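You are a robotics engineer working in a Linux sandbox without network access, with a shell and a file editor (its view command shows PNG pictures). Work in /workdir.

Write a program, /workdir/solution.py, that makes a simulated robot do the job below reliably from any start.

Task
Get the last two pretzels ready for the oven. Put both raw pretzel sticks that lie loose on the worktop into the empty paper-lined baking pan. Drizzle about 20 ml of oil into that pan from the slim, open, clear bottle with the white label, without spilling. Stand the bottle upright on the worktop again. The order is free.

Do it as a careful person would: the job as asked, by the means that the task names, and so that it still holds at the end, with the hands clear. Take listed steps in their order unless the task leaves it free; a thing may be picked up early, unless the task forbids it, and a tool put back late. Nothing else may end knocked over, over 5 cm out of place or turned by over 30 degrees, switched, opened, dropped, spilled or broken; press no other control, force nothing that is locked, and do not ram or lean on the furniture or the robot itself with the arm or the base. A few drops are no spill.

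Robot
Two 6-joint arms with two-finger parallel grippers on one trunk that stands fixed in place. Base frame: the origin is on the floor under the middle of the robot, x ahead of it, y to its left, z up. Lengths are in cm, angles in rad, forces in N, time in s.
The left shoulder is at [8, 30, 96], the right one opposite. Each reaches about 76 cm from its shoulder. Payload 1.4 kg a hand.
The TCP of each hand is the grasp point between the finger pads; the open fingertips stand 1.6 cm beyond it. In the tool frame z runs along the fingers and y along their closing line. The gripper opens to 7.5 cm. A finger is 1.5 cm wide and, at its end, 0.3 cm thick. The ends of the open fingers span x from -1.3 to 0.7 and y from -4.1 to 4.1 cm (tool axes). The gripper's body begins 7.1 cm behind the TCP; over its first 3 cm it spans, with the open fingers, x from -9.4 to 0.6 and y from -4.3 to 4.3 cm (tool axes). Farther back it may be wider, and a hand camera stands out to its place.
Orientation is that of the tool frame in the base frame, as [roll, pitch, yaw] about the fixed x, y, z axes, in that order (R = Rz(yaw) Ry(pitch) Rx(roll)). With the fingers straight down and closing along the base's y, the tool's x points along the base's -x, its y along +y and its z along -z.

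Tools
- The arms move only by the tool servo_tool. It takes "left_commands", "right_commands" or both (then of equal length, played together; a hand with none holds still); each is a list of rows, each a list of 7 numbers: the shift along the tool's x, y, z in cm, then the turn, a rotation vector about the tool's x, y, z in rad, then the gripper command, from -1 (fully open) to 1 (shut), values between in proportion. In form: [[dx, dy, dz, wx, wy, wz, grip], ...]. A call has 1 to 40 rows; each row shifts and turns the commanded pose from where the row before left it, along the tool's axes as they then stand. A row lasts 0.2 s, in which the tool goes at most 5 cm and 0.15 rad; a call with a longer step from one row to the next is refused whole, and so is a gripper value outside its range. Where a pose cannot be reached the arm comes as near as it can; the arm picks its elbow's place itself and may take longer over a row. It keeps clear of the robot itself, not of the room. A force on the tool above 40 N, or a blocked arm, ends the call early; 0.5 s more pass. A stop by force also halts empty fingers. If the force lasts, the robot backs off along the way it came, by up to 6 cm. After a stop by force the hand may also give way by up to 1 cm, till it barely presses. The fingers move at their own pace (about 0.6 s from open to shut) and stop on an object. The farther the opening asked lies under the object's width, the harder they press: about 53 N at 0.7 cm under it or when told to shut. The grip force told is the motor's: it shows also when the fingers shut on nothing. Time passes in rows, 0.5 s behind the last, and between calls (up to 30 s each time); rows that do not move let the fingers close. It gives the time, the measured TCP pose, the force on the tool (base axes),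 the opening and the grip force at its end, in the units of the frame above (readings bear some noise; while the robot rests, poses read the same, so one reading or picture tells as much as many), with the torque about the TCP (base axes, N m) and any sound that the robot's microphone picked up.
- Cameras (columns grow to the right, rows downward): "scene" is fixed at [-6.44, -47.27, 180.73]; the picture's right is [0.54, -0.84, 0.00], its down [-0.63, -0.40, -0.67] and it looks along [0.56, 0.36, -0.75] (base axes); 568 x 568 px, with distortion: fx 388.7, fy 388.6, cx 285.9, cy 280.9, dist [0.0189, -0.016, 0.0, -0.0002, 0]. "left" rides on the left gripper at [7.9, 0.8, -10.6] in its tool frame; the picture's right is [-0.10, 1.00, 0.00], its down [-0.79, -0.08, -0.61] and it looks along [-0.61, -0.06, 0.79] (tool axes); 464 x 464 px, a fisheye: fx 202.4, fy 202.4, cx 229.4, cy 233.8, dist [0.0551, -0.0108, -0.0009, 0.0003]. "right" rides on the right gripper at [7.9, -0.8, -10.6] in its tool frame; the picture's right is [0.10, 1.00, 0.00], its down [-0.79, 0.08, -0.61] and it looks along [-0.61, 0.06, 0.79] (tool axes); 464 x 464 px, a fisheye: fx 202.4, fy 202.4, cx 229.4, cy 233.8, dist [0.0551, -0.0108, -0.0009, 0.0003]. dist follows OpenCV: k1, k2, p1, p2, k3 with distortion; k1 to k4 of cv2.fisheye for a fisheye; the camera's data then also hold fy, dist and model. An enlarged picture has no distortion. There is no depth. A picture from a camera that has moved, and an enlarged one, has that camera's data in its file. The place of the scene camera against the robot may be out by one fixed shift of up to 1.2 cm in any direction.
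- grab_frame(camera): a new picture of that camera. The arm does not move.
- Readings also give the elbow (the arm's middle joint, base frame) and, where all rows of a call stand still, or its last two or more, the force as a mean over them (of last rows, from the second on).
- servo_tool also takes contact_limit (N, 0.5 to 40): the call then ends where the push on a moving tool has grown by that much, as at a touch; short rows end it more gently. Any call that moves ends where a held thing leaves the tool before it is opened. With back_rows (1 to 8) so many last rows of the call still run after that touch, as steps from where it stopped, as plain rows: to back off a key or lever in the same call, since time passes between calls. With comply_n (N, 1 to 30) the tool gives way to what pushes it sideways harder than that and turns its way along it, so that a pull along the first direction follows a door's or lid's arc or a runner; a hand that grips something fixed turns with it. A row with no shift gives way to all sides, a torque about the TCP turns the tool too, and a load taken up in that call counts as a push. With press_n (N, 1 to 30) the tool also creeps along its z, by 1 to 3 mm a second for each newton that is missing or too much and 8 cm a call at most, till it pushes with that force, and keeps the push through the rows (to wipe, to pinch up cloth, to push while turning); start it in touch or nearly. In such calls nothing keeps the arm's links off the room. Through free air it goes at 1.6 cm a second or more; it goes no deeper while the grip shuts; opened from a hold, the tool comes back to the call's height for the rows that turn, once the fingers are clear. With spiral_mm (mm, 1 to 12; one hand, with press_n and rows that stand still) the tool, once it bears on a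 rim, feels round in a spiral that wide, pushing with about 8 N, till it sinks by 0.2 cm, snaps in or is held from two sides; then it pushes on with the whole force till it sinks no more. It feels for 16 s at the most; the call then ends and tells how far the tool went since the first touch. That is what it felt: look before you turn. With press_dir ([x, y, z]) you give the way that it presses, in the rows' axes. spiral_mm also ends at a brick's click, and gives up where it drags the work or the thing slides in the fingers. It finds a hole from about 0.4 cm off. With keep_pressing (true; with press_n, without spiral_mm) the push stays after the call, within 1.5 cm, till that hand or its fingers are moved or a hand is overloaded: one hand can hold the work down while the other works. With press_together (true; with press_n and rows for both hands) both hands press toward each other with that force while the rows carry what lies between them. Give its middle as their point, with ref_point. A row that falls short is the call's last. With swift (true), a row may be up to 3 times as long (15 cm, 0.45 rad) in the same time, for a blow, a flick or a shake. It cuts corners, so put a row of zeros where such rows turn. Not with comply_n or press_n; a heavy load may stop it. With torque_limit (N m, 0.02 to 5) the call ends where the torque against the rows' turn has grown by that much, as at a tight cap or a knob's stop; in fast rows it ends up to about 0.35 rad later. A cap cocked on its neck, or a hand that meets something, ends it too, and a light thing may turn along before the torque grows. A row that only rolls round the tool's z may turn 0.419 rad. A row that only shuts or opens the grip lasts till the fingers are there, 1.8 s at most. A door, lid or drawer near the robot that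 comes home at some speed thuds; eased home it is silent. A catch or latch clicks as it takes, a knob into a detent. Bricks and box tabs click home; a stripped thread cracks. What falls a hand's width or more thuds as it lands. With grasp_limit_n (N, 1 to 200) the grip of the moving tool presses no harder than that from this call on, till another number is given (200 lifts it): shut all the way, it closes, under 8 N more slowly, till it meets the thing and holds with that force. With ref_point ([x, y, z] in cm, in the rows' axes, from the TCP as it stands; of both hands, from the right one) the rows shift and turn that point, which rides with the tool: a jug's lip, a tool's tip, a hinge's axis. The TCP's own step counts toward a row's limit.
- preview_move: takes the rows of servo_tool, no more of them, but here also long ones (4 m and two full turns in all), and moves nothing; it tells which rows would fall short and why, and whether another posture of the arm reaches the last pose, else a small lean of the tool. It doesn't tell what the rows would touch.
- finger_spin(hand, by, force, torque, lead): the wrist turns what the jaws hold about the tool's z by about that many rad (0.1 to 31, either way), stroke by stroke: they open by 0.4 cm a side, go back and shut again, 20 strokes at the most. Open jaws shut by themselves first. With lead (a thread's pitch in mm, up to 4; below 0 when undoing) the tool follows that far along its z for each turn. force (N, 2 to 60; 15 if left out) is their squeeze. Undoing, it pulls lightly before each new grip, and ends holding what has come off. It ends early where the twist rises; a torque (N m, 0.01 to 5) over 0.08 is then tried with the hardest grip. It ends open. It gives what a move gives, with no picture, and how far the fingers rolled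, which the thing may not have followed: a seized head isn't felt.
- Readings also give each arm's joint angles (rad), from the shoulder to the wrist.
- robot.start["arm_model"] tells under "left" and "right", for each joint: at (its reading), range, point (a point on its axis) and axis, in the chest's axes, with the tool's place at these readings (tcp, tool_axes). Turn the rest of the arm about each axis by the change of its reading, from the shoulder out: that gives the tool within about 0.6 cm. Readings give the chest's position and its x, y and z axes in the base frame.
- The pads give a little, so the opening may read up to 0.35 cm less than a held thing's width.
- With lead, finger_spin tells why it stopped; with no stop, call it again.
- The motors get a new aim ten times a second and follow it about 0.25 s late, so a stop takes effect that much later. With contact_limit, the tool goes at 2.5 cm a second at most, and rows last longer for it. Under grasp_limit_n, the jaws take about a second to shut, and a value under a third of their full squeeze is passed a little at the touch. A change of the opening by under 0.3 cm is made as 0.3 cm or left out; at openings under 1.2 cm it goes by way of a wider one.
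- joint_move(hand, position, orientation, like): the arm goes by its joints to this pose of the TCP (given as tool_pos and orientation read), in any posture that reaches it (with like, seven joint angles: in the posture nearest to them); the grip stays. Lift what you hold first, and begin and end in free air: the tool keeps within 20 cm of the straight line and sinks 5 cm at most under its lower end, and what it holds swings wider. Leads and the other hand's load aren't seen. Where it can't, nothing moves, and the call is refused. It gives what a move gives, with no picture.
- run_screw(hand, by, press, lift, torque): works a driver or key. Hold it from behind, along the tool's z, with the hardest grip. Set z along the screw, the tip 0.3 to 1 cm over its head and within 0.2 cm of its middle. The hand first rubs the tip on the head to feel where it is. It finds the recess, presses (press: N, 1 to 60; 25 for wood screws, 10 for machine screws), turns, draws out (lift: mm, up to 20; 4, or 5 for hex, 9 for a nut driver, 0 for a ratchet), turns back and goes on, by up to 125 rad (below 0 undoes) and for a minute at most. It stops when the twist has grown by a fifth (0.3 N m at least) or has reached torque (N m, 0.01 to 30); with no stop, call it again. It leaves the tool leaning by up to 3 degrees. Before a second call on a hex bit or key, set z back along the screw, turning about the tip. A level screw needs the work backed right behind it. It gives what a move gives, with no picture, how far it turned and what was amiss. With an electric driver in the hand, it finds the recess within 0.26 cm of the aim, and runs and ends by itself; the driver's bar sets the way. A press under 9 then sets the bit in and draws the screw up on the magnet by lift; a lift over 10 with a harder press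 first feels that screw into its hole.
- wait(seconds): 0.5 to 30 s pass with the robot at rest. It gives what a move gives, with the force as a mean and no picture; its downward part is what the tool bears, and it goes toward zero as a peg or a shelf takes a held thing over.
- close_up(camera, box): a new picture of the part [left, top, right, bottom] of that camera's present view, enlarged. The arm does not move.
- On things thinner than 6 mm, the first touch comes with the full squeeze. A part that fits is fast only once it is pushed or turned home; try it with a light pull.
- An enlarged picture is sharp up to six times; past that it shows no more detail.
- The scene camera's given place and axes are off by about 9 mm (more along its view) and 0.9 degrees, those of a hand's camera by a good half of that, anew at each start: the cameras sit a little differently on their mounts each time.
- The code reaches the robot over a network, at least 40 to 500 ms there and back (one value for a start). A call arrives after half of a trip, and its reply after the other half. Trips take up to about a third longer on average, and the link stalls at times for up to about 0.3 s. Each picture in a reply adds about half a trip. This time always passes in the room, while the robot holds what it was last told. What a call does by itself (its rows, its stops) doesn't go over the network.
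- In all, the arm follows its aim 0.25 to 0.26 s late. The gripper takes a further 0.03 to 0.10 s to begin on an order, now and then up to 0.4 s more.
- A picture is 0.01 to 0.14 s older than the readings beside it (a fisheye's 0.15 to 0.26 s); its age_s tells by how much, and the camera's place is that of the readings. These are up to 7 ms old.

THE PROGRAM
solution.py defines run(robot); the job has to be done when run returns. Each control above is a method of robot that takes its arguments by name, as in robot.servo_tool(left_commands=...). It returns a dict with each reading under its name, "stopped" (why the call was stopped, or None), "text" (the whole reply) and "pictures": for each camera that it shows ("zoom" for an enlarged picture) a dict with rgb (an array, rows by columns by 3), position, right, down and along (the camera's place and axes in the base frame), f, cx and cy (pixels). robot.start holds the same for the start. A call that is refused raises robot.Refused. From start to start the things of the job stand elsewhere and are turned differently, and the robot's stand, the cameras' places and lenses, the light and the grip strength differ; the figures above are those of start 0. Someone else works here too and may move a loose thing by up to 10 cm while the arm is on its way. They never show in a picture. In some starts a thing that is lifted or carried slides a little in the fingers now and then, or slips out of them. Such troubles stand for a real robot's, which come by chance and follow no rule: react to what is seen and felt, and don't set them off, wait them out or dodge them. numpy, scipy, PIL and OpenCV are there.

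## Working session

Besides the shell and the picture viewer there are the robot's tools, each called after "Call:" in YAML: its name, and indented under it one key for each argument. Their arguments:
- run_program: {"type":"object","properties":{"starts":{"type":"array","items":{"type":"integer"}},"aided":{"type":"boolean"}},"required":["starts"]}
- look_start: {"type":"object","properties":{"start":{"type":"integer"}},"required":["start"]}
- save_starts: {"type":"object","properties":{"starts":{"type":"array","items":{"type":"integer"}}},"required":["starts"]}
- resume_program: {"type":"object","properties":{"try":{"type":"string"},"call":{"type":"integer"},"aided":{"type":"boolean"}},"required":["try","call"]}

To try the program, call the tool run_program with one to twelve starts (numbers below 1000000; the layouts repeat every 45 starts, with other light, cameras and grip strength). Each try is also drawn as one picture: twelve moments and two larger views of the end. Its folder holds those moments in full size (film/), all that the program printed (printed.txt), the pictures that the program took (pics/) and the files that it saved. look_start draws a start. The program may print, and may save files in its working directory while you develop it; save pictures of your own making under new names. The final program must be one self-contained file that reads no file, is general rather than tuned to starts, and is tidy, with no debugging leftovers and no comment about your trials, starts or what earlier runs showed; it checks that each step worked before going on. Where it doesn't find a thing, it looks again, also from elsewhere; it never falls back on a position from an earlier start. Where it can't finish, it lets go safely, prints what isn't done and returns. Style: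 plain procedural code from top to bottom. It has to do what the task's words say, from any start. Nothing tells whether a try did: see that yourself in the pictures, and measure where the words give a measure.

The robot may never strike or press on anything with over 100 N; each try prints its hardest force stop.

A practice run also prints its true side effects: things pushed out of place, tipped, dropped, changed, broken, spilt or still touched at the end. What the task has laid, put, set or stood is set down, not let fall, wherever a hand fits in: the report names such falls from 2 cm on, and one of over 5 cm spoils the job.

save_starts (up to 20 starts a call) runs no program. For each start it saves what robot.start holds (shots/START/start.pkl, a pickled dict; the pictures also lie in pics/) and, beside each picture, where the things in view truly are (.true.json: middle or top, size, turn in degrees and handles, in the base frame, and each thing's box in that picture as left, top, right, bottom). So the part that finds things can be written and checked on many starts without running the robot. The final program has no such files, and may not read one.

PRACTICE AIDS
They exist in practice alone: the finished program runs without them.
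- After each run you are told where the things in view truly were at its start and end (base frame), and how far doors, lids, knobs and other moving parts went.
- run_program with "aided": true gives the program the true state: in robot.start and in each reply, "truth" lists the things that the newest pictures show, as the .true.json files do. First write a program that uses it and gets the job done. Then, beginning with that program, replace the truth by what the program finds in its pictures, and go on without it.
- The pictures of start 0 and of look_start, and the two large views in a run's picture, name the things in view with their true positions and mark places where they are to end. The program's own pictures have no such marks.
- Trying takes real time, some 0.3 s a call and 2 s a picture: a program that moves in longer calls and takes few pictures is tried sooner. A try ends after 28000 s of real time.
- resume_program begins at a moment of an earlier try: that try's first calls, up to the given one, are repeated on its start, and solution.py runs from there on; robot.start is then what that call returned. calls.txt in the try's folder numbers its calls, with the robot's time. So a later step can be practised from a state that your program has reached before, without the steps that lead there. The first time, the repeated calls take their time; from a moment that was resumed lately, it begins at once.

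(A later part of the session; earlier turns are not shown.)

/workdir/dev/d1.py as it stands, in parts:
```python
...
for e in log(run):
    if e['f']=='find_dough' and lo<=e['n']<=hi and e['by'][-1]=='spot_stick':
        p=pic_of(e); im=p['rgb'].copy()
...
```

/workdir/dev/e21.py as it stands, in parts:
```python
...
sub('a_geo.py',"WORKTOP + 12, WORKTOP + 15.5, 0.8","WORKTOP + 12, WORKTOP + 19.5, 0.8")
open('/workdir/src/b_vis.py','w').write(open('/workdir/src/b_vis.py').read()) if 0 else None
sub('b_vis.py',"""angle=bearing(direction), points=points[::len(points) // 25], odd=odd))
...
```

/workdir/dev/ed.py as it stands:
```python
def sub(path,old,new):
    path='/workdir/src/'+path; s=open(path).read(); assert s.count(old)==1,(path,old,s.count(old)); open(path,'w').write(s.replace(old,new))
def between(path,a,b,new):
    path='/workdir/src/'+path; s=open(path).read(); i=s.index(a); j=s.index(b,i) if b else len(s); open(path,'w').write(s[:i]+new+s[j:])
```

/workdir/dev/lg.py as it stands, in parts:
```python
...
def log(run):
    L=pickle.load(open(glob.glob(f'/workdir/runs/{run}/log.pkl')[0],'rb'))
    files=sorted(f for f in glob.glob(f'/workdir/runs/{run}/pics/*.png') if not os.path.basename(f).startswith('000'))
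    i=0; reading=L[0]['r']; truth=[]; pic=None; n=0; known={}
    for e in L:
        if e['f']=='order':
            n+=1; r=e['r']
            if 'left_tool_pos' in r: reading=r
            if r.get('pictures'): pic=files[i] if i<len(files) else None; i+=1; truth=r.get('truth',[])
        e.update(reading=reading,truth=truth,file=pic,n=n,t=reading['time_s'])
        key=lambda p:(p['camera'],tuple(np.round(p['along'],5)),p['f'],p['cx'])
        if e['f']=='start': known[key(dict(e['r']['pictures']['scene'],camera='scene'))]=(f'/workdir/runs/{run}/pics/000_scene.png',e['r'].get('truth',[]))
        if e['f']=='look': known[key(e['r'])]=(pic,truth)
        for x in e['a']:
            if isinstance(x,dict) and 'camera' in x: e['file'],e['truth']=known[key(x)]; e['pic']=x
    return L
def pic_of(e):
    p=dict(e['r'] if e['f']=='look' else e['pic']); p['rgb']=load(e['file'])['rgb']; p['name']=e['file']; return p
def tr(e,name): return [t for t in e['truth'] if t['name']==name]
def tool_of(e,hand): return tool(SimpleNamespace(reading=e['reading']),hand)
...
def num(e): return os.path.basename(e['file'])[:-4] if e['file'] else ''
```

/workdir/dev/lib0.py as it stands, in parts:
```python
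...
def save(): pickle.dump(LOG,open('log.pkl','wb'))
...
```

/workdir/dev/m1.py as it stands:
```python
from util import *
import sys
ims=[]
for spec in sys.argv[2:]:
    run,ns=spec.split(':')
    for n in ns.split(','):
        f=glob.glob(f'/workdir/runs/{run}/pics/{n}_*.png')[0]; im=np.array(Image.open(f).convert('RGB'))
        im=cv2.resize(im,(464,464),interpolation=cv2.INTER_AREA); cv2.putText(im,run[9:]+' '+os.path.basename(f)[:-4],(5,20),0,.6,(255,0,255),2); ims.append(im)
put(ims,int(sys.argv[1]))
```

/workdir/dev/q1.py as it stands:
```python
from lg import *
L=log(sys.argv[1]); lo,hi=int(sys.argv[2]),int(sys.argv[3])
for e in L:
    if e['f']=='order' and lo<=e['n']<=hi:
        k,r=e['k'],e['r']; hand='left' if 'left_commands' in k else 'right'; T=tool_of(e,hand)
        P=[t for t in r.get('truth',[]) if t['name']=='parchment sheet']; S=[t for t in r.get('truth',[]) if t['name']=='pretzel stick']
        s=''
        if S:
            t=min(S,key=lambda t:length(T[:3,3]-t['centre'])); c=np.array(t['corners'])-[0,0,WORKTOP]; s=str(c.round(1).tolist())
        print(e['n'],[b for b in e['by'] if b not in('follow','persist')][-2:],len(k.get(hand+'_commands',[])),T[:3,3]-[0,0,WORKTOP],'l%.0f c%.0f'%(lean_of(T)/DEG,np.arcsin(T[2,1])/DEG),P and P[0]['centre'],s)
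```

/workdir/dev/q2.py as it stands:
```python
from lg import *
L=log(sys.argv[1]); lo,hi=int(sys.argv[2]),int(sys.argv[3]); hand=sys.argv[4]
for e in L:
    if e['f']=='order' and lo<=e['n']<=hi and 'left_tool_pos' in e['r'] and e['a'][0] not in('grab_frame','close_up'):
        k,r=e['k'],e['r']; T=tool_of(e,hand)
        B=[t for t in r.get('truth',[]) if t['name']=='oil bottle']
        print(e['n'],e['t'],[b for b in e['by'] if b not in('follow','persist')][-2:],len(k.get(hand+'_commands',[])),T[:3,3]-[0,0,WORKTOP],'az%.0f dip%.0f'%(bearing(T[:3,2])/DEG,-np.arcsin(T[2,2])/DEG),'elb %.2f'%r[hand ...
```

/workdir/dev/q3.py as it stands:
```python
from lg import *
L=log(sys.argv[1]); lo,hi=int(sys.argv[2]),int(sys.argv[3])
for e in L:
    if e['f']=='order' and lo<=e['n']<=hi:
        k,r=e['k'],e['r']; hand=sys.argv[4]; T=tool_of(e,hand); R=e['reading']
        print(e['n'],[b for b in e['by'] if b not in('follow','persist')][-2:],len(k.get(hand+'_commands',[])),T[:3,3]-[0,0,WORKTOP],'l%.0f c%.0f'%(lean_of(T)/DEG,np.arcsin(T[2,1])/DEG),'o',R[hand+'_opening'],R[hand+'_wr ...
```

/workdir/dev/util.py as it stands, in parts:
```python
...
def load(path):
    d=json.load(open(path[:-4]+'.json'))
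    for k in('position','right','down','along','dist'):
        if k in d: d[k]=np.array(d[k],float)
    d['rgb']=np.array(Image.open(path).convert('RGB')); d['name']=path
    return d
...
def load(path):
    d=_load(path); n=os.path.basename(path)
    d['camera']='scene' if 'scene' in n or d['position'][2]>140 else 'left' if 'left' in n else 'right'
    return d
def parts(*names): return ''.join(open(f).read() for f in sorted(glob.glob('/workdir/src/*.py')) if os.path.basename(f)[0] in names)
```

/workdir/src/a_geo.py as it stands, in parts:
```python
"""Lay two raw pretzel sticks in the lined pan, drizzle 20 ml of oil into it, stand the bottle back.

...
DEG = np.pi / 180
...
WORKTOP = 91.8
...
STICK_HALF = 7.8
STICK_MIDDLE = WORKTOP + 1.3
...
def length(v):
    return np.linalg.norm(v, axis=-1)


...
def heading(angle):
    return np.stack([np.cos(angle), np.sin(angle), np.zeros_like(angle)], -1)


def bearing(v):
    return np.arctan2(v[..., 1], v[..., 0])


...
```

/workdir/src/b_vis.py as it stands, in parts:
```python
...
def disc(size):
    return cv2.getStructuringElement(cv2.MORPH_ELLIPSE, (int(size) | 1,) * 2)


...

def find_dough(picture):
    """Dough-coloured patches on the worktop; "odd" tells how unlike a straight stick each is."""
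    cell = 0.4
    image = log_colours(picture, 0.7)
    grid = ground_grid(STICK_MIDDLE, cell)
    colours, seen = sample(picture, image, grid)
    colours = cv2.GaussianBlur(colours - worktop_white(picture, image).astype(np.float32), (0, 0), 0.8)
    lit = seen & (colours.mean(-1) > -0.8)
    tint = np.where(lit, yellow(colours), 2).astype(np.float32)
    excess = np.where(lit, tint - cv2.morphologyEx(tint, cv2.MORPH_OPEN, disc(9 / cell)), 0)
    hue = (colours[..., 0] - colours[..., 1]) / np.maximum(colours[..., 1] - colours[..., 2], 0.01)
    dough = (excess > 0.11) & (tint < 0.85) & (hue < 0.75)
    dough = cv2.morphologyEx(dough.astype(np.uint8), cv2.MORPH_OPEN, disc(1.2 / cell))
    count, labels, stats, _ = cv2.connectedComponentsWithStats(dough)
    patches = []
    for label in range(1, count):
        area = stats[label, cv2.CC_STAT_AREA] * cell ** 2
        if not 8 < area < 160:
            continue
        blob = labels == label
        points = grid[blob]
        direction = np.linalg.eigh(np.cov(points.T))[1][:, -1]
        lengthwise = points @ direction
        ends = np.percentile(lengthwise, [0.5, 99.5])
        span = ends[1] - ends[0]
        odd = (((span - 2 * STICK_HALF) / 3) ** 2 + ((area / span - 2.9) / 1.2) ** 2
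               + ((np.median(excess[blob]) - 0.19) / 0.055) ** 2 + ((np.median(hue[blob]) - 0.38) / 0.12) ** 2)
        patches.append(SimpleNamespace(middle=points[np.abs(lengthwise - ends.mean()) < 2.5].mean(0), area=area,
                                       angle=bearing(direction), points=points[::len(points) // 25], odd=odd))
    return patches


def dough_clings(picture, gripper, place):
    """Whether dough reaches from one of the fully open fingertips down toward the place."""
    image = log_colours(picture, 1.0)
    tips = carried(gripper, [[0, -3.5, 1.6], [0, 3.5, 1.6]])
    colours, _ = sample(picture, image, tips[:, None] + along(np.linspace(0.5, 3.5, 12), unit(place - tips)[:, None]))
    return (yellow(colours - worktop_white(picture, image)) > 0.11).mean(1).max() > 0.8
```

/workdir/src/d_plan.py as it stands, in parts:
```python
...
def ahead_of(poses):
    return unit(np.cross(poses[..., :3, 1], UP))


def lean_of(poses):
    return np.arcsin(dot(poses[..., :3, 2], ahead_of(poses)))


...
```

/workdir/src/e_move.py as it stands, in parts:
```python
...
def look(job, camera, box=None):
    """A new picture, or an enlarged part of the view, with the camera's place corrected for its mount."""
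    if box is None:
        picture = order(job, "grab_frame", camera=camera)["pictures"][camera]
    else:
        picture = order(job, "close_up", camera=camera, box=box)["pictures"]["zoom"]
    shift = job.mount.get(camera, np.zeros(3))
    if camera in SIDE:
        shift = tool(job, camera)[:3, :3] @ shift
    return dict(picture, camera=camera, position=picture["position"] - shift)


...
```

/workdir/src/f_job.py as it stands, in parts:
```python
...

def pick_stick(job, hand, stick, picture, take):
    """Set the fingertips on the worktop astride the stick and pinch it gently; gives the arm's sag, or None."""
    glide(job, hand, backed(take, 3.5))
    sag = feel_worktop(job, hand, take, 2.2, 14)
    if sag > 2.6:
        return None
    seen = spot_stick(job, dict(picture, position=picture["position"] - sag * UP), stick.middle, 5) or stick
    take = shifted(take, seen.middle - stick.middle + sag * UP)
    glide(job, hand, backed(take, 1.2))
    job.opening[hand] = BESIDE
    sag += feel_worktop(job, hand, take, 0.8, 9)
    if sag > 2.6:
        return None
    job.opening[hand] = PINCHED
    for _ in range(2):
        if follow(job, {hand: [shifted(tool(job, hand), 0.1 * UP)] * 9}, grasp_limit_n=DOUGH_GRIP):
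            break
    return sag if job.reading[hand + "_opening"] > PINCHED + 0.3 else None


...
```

View /tmp/m.png

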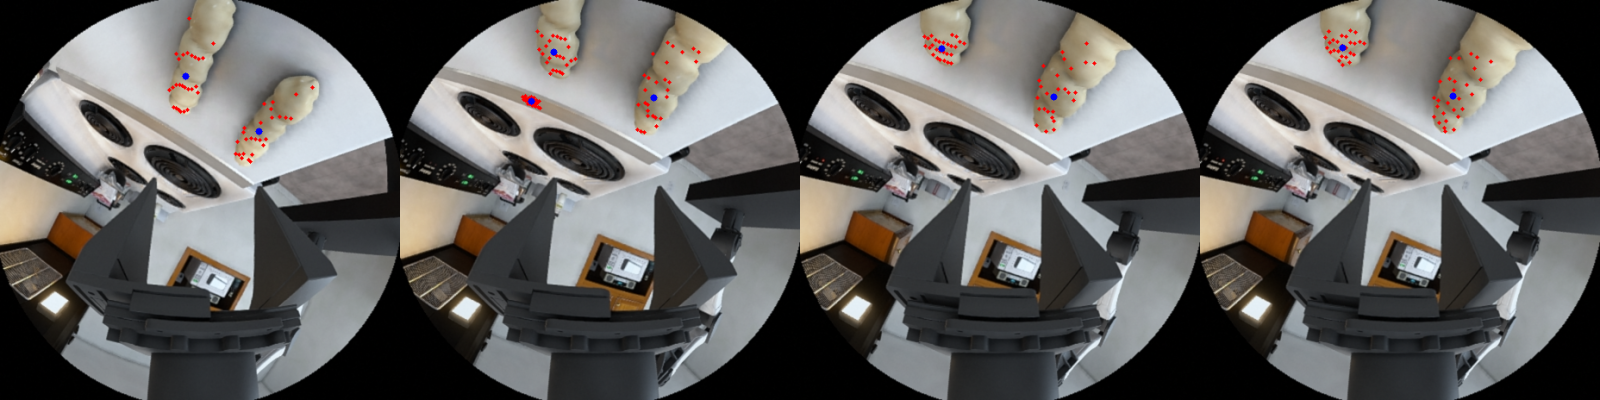

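```bash
cd /workdir/dev; cat > d2.py <<'E'
from lg import *
src=parts('b'); i=src.index('def find_dough'); j=src.index('def dough_clings')
code=src[i:j].replace("odd=odd))","odd=odd, all=points, rim=grid[(cv2.dilate(blob.astype(np.uint8), disc(5)) > 0) & ~seen]))")
exec(code)
R=[]
for run in sorted(os.path.basename(r) for p in sys.argv[1:] for r in glob.glob('/workdir/runs/'+p)):
    L=log(run)
    for i,e in enumerate(L):
        if e['f']=='find_dough' and e['by'][-1]=='spot_stick' and e['by'][-2]=='pick_stick':
            look_e=[x for x in L[:i] if x['f']=='look'][-1]
            p=pic_of(e); T=tool_of(look_e,p['camera']); S=tr(e,'pretzel stick')
            if not S: continue
            t=min(S,key=lambda t:length((T[:3,3]-t['centre'])[:2])); c=np.array(t['centre'])
            D=[d for d in find_dough(p) if length(d.middle-c)<8]
            if not D: continue
            d=min(D,key=lambda d:length(d.middle-c)); a=heading(d.angle); a*=np.sign(a@ahead_of(T))
            s=(d.all-c)@a; ends=np.percentile(s,[.5,99.5]); k=(np.array(t['corners'])-c)@a
            rim=(d.rim-c)@a; eye=p['position']
            # pinch place
            g=[x for x in L[i:] if x['f']=='order' and x['by'][-2:]==['pick_stick','follow'] and 'grasp_limit_n' in x['k']]
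            G=tool_of(g[0],p['camera']) if g else T
            pin=(G[:3,3]+G[:3,2]*(STICK_MIDDLE+0-G[2,3])/G[2,2]-c)@a
            R.append((run[:3]+run[9:],e['n'],lean_of(T)/DEG,eye[2]-WORKTOP,(eye-c)@a,ends[0],ends[1],k.min(),k.max(),(rim<ends.mean()).sum(),(rim>ends.mean()).sum(),pin,d.area))
pickle.dump(R,open('/tmp/d2.pkl','wb'))
E
python3 d2.py '016*' '017*' '018*' '022*' '030*'; python3 - <<'E'
import pickle,numpy as np
np.set_printoptions(precision=1,suppress=True,linewidth=200)
R=pickle.load(open('/tmp/d2.pkl','rb')); A=np.array([r[2:] for r in R],float)
lean,h,eye,e0,e1,k0,k1,cut0,cut1,pin,area=A.T
print(len(A),'true ends',np.percentile(k0,[5,50,95]),np.percentile(k1,[5,50,95]))
for name,m in (('low lean',(lean<20)&(cut0==0)),('mid',(lean>=20)&(lean<38)&(cut0==0)),('high',(lean>=38)&(cut0==0)),('cut',cut0>0),('farcut',cut1>0)):
    if m.any():
        print(name,m.sum(),'h',np.median(h[m]),'eye',np.median(eye[m]).round(1))
        for n,v in (('near',e0),('far',e1),('mid',(e0+e1)/2),('pin',pin)): print('   ',n,np.percentile(v[m],[0,10,50,90,100]),'sd %.2f'%v[m].std())
E
```

```text
123 true ends [-8.3 -7.9 -7.3] [7.3 7.4 8.3]
low lean 32 h 15.019531408930753 eye -9.0
    near [-8.9 -8.7 -7.9 -7.1 -6.6] sd 0.63
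    far [6.1 6.2 7.1 8.2 9.6] sd 0.82
    mid [-1.3 -1.2 -0.4  0.4  1.5] sd 0.69
    pin [-0.6 -0.3  0.3  1.4  2.8] sd 0.77
mid 20 h 14.484281250492778 eye -12.8
    near [-8.5 -8.4 -7.8 -6.5 -5.9] sd 0.74
    far [6.7 6.7 7.5 8.8 9.5] sd 0.78
    mid [-0.9 -0.8 -0.2  1.1  1.5] sd 0.74
    pin [-3.1 -1.3  0.5  2.1  3.2] sd 1.37
high 2 h 14.024910852750885 eye -15.0
    near [-8.1 -8.1 -8.1 -8.1 -8.1] sd 0.00
    far [5.9 5.9 5.9 5.9 5.9] sd 0.01
    mid [-1.1 -1.1 -1.1 -1.1 -1.1] sd 0.01
    pin [-1.  -0.9 -0.8 -0.6 -0.6] sd 0.17
cut 69 h 14.028011119968937 eye -11.2
    near [-9.1 -7.9 -6.6 -3.7  0.1] sd 1.75
    far [ 5.8  7.   7.9  9.8 10.3] sd 1.11
    mid [-1.6 -0.4  0.7  2.9  4.9] sd 1.34
    pin [-1.   0.2  1.9  4.4  6.5] sd 1.62
```

```bash
cd /workdir/dev; cat > e26.py <<'E'
from ed import *
sub('b_vis.py',"""        patches.append(SimpleNamespace(middle=points[np.abs(lengthwise - ends.mean()) < 2.5].mean(0), area=area,
                                       angle=bearing(direction), points=points[::len(points) // 25], odd=odd))
""","""        centre, cut = ends.mean(), lengthwise[border[blob]]
        if len(cut):
            centre += np.sign(cut.mean() - centre) * max(0, STICK_HALF - span / 2)
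        middle = points[np.abs(lengthwise - np.clip(centre, *ends)) < 2.5].mean(0)
        patches.append(SimpleNamespace(middle=middle + (centre - middle @ direction) * direction, area=area,
                                       angle=bearing(direction), points=points[::len(points) // 25], odd=odd))
""")
sub('b_vis.py',"""    patches = []
""","""    border, patches = cv2.dilate((~seen).astype(np.uint8), disc(5)) > 0, []
""")
sub('b_vis.py','''    """Dough-coloured patches on the worktop; "odd" tells how unlike a straight stick each is."""
''','''    """Dough-coloured patches on the worktop; "odd" tells how unlike a straight stick each is.

    Where the picture's border cuts a patch short, its middle is reckoned from the end that is in view.
    """
''')
E
python3 e26.py; sed -i 's/R.append((run\[:3\]+run\[9:\],e\[.n.\],lean_of(T)\/DEG,eye\[2\]-WORKTOP,/R.append((run[:3]+run[9:],e["n"],lean_of(T)\/DEG,(d.middle-c)@a,/' d2.py; python3 d2.py '022*' '030*' '018*'; python3 - <<'E'
import pickle,numpy as np
np.set_printoptions(precision=1,suppress=True,linewidth=200)
R=pickle.load(open('/tmp/d2.pkl','rb')); A=np.array([r[2:] for r in R],float)
lean,new,eye,e0,e1,k0,k1,cut0,cut1,pin,area=A.T
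m=cut0>0; print(m.sum(),np.percentile(new[m],[0,10,50,90,100]),new[m].std(),np.percentile((e0+e1)[m]/2,[0,10,50,90,100]))
E
for a in "030_start97 53 57" "030_start132 22 26" "030_start108 74 79" "030_start91 20 26"; do python3 q1.py $a | cut -c1-200; python3 q3.py $a $([ "$a" = "030_start91 20 26" ] && echo left || echo right) | grep -o " o [0-9.]*" | tr '\n' ' '; echo; done
```

```text
41 [-2.  -0.9  0.1  1.9  2.3] 1.0468646342493138 [-1.5 -0.4  0.6  2.8  4.9]
53 ['carry_stick', 'ferry'] 29 [ 50.5 -24.2  17.5] l35 c-6 [57.8, -27.4, 92.8] [[55.1, -24.7, 15.5], [56.1, -23.4, 16.1], [46.6, -23.1, 8.8], [46.6, -25.5, 7.3]]
54 ['check_pan', 'look'] 0 [ 50.5 -24.2  17.5] l35 c-6 [57.8, -27.4, 92.8] [[55.2, -24.7, 15.6], [56.1, -23.3, 16.2], [46.6, -23.1, 8.7], [46.7, -25.4, 7.1]]
55 ['put_down', 'glide'] 5 [ 50.4 -24.4  17.8] l36 c-6 [57.9, -27.3, 92.8] [[58.2, -22.0, 1.4], [58.0, -20.3, 2.4], [43.2, -22.6, 1.7], [45.5, -25.1, 1.9]]
56 ['put_down', 'glide'] 5 [ 50.4 -24.7   9.3] l38 c-5 [57.9, -27.3, 92.8] [[58.7, -21.3, 2.5], [58.0, -20.4, 2.4], [43.1, -22.6, 1.6], [45.5, -25.1, 1.9]]
57 ['move_stick', 'put_down'] 8 [ 55.9 -23.5   4.2] l41 c-5 [57.9, -27.3, 92.8] [[57.9, -22.7, 2.4], [58.2, -20.4, 2.2], [43.1, -22.7, 1.7], [45.5, -25.1, 1.9]]
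 o 1.62  o 1.62  o 0.78  o 0.78  o 0.78 
22 ['check_pan', 'look'] 0 [ 55.9 -35.5  17.5] l40 c-11 [57.5, -34.2, 92.7] [[62.0, -34.4, 15.8], [62.6, -33.3, 15.8], [52.4, -34.9, 8.3], [52.4, -36.8, 7.9]]
23 ['check_pan', 'look'] 0 [ 55.9 -35.5  17.5] l40 c-11 [57.5, -34.2, 92.7] [[62.0, -34.4, 15.7], [62.6, -33.3, 15.7], [52.5, -34.9, 8.2], [52.4, -36.8, 7.8]]
24 ['put_down', 'glide'] 5 [ 55.5 -36.2  11. ] l35 c-10 [57.0, -34.5, 92.7] [[61.5, -34.9, 8.4], [61.8, -33.8, 8.1], [51.1, -36.1, 2.5], [51.1, -38.0, 2.0]]
25 ['put_down', 'glide'] 1 [ 55.4 -36.2  10. ] l34 c-9 [57.0, -34.5, 92.7] [[61.4, -34.9, 7.1], [61.7, -33.8, 6.8], [50.7, -36.4, 2.0], [51.2, -38.5, 3.8]]
26 ['put_down', 'glide'] 1 [ 55.3 -36.1   9.8] l33 c-9 [57.0, -34.5, 92.7] [[61.3, -34.7, 6.9], [61.5, -33.5, 6.6], [50.7, -36.4, 1.9], [51.4, -38.7, 2.4]]
 o 1.63  o 1.63  o 0.93  o 0.9  o 0.89 
74 ['carry_stick', 'ferry'] 35 [ 48.8 -34.6  18.4] l36 c1 [57.7, -31.5, 93.6] [[52.9, -34.9, 17.7], [46.4, -32.2, 6.8], [45.6, -34.0, 9.1], [51.5, -35.5, 17.0]]
75 ['check_pan', 'look'] 0 [ 48.8 -34.6  18.4] l36 c1 [57.7, -31.6, 93.6] [[52.9, -34.9, 17.7], [46.2, -32.6, 6.6], [45.5, -34.5, 5.4], [52.9, -34.9, 17.7]]
76 ['check_pan', 'look'] 0 [ 48.8 -34.6  18.4] l36 c1 [57.7, -31.6, 93.6] [[52.9, -35.0, 17.7], [46.4, -32.6, 6.4], [45.7, -34.5, 5.2], [52.9, -35.0, 17.7]]
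77 ['put_down', 'glide'] 5 [ 48.5 -34.6  18.1] l36 c1 [57.7, -31.6, 93.6] [[52.8, -35.1, 17.4], [46.2, -32.8, 5.9], [45.5, -34.7, 4.7], [52.8, -35.1, 17.4]]
78 ['put_down', 'glide'] 5 [ 49.5 -34.9  10.8] l40 c4 [57.7, -31.7, 94.4] [[53.8, -35.2, 10.4], [45.3, -31.3, 3.7], [43.7, -32.9, 4.6], [53.8, -35.2, 10.4]]
79 ['move_stick', 'put_down'] 8 [ 54.4 -36.    4.8] l41 c5 [57.7, -31.5, 94.5] [[58.7, -36.3, 4.3], [47.1, -30.9, 2.0], [46.4, -34.6, 1.1], [58.7, -36.3, 4.3]]
 o 1.05  o 1.05  o 1.05  o 0.9  o 0.87  o 0.87 
20 ['move_stick', 'pick_stick'] 9 [49.5 22.6  2.2] l36 c-2 [47.2, -2.3, 92.7] [[49.4, 16.2, 1.1], [49.4, 30.8, 0.8], [47.9, 31.6, 0.7], [48.2, 16.8, 0.2]]
21 ['carry_stick', 'ferry'] 21 [49.5 22.7 15.7] l39 c19 [47.2, -2.3, 92.7] [[51.2, 29.7, 0.8], [49.8, 30.6, 0.8], [48.7, 15.9, 0.2], [51.0, 16.0, 0.6]]
22 ['carry_stick', 'ferry'] 16 [47.3  1.6 19.7] l45 c7 [47.2, -2.3, 92.7] [[51.2, 29.7, 0.8], [49.8, 30.6, 0.8], [48.7, 15.9, 0.2], [51.0, 16.0, 0.6]]
23 ['check_pan', 'look'] 0 [ 27.8 -27.8  27.8] l50 c-0 [47.2, -2.3, 92.7] [[41.2, 19.0, 0.5], [37.8, 34.1, 1.0], [36.8, 33.0, 0.5], [39.3, 18.4, 0.3]]
24 ['check_pan', 'look'] 0 [ 27.8 -27.8  27.8] l50 c-0 [47.2, -2.3, 92.7] [[41.2, 19.0, 0.5], [37.8, 34.1, 1.0], [36.8, 33.0, 0.5], [39.3, 18.4, 0.3]]
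25 ['check_pan', 'look'] 0 [ 27.8 -27.8  27.8] l50 c-0 [47.2, -2.3, 92.7] [[41.2, 19.0, 0.5], [37.8, 34.1, 1.0], [36.8, 33.0, 0.5], [39.3, 18.4, 0.3]]
26 ['put_down', 'glide'] 4 [47.2  1.1 12.8] l35 c5 [47.2, -2.3, 92.7] [[51.2, 29.7, 0.8], [49.8, 30.6, 0.8], [48.7, 15.9, 0.2], [51.0, 16.0, 0.6]]
 o 2.11  o 0.94  o 0.94  o 0.94  o 0.94  o 0.94  o 0.94 
```

```bash
cd /workdir/dev; python3 q2.py 030_start97 88 112 right | cut -c1-190; python3 - <<'E' | cut -c1-200
from lg import *
for run,lo,hi in (('030_start97',88,112),('030_start108',175,202)):
  for e in log(run):
    if lo<=e['n']<=hi and e['f'] in('follow_label','find_pan','check_pan','watch_pan'):
        r=e['r']
        if e['f']=='follow_label': print(e['n'],num(e),'label',r is not None and r[:3,3])
        if e['f']=='find_pan': print(e['n'],num(e),'pan',r[0][:3,3],round(r[1],2))
E
```

```text
88 152.5 ['close_in', 'glide'] 2 [ 50.2 -56.4   8. ] az-22 dip21 elb 1.99 o7.48 f0 [-5.2, 2.9, -1.1] ([50.8, -56.9, 102.1], 0) 
89 153.4 ['close_in', 'glide'] 1 [ 50.9 -56.9   8.5] az-22 dip20 elb 1.95 o7.48 f0 [-4.0, 2.5, 0.5] ([50.8, -56.9, 102.1], 0) 
90 155.9 ['take_bottle', 'set_opening'] 6 [ 51.  -56.9   8.5] az-22 dip20 elb 1.95 o6.05 f27 [-2.7, 2.4, -0.2] ([50.8, -56.8, 102.2], 0) 
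93 158.5 ['carry_bottle', 'glide'] 3 [ 50.9 -56.8  11.7] az-22 dip24 elb 1.79 o6.13 f1 [-0.3, -0.1, -5.4] ([50.6, -56.7, 102.5], 3) 
95 162.2 ['carry_bottle', 'glide'] 2 [ 50.9 -56.8  14.1] az-22 dip20 elb 1.79 o6.10 f31 [6.2, -4.2, 0.8] ([51.1, -56.9, 104.6], 3) 
97 165.8 ['carry_bottle', 'glide'] 2 [ 50.9 -57.   12.5] az-22 dip18 elb 1.87 o6.10 f30 [0.2, -0.1, 2.9] ([51.1, -57.0, 103.2], 5) 
99 169.4 ['carry_bottle', 'glide'] 2 [ 51.5 -57.2  11.6] az-22 dip16 elb 1.92 o6.10 f30 [-5.4, 3.4, 1.9] ([51.8, -57.3, 102.4], 7) 
101 175.5 ['stand_bottle', 'touch_down'] 10 [ 51.7 -57.4  11.6] az-22 dip15 elb 1.93 o6.10 f30 [-0.7, 0.8, 4.5] ([52.0, -57.4, 102.4], 8) 
102 176.6 ['let_go', 'set_opening'] 1 [ 51.6 -57.3  10.8] az-22 dip16 elb 1.93 o7.51 f0 [-0.6, -1.0, 2.4] ([53.4, -58.1, 102.1], 0) 
103 177.9 ['back_away', 'glide'] 3 [ 49.5 -56.5  10.8] az-22 dip18 elb 1.99 o7.51 f0 [3.0, -2.2, 0.1] ([53.4, -58.1, 102.1], 0) 
104 179.4 ['back_away', 'glide'] 4 [ 46.  -54.9  12.1] az-22 dip17 elb 2.12 o7.51 f0 [5.7, -4.2, 0.5] ([53.4, -58.1, 102.1], 0) 
105 181.4 ['back_away', 'glide'] 6 [ 40.4 -53.   16.9] az-22 dip16 elb 2.17 o7.51 f0 [4.6, -3.0, 1.1] ([53.4, -58.1, 102.1], 0) 
108 187.2 ['survey', 'travel'] 15 [ 27.4 -25.2  27.4] az13 dip40 elb 1.46 o7.51 f0 [0.1, -0.8, -3.5] ([53.4, -58.1, 102.1], 0) 
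112 191.4 ['face_bottle', 'travel'] 11 [ 24.7 -41.3  27.9] az-31 dip40 elb 1.43 o7.51 f0 [0.3, 1.3, -1.9] ([53.4, -58.1, 102.1], 0) 
94 115_zoom label False
96 117_zoom label False
98 120_zoom label False
100 122_zoom label False
111 133_right pan [ 60.9 -26.4  91.8] 0.74
111 134_left pan [ 59.9 -29.7  91.8] 0.32
111 135_scene pan [ 59.3 -27.2  91.8] 0.57
181 212_zoom label False
183 214_zoom label False
185 216_zoom label False
200 230_right pan [ 61.6 -30.8  91.8] 0.6
200 231_left pan [ 61.6 -33.5  91.8] 0.36
200 232_scene pan [ 57.7 -29.5  91.8] 0.41
```

```bash
cd /workdir/dev; python3 q2.py 030_start108 176 190 right | cut -c1-170; ls ../runs/030_start97/pics | grep "^11.*png" | tr '\n' ' '; ls ../runs/030_start108/pics | grep "^2[01].*png" | tr '\n' ' '; python3 m1.py 4 030_start97:113,115,117,122 030_start108:210,212,214,216; python3 - <<'E'
from PIL import Image
im=Image.open('/tmp/m.png'); im.resize((im.width*3//4,im.height*3//4)).save('/tmp/m.png')
E
```

```text
176 265.2 ['close_in', 'glide'] 1 [ 45.6 -49.1   9.1] az-25 dip19 elb 2.30 o7.47 f0 [-3.3, 2.4, 1.4] ([45.9, -48.6, 102.1], 0) 
177 267.7 ['take_bottle', 'set_opening'] 6 [ 45.6 -49.    9.1] az-25 dip19 elb 2.30 o6.23 f28 [-2.7, 1.0, 0.2] ([45.8, -48.7, 102.2], 0) 
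180 270.8 ['carry_bottle', 'glide'] 3 [ 45.7 -49.1  13.7] az-26 dip20 elb 2.13 o6.20 f27 [0.6, -0.5, 1.0] ([45.9, -48.8, 102.2], 1) 
182 274.4 ['carry_bottle', 'glide'] 1 [ 45.6 -49.   14. ] az-25 dip20 elb 2.13 o6.20 f26 [2.2, -0.6, -2.4] ([45.8, -48.7, 102.6], 1) 
184 278.0 ['carry_bottle', 'glide'] 2 [ 46.  -49.1  13.7] az-25 dip15 elb 2.21 o6.20 f27 [1.8, -1.2, 3.2] ([46.4, -48.9, 102.3], 4) 
186 281.7 ['carry_bottle', 'glide'] 3 [ 46.4 -49.2  13.5] az-25 dip12 elb 2.26 o6.20 f27 [-0.7, 0.7, 6.5] ([46.8, -49.0, 102.2], 3) 
187 282.8 ['carry_bottle', 'glide'] 2 [ 46.6 -49.5  13.3] az-25 dip12 elb 2.26 o6.17 f26 [-1.9, 1.5, 8.6] ([47.0, -49.1, 102.2], 2) 
188 284.4 ['carry_bottle', 'glide'] 2 [ 46.5 -49.6  13. ] az-26 dip12 elb 2.27 o6.14 f26 [0.5, 0.1, 11.7] ([47.0, -49.2, 102.2], 1) 
189 287.0 ['stand_bottle', 'touch_down'] 10 [ 46.6 -49.6  13. ] az-26 dip13 elb 2.24 o6.14 f26 [-0.4, 0.0, 7.8] ([47.0, -49.2, 102.2], 1) 
190 288.1 ['let_go', 'set_opening'] 1 [ 43.4 -48.1   4.7] az-26 dip31 elb 2.29 o7.44 f0 [1.0, 0.2, 0.0] ([47.1, -49.4, 102.1], 0) 
112_right.png 113_zoom.png 115_zoom.png 117_zoom.png 201_right.png 202_zoom.png 203_zoom.png 204_zoom.png 208_right.png 209_zoom.png 212_zoom.png 214_zoom.png 216_zoom.png Traceback (most recent call last):
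  File "/workdir/dev/m1.py", line 7, in <module>
    f=glob.glob(f'/workdir/runs/{run}/pics/{n}_*.png')[0]; im=np.array(Image.open(f).convert('RGB'))
      ~~~~~~~~~~~~~~~~~~~~~~~~~~~~~~~~~~~~~~~~~~~~~~~~^^^
IndexError: list index out of range
```

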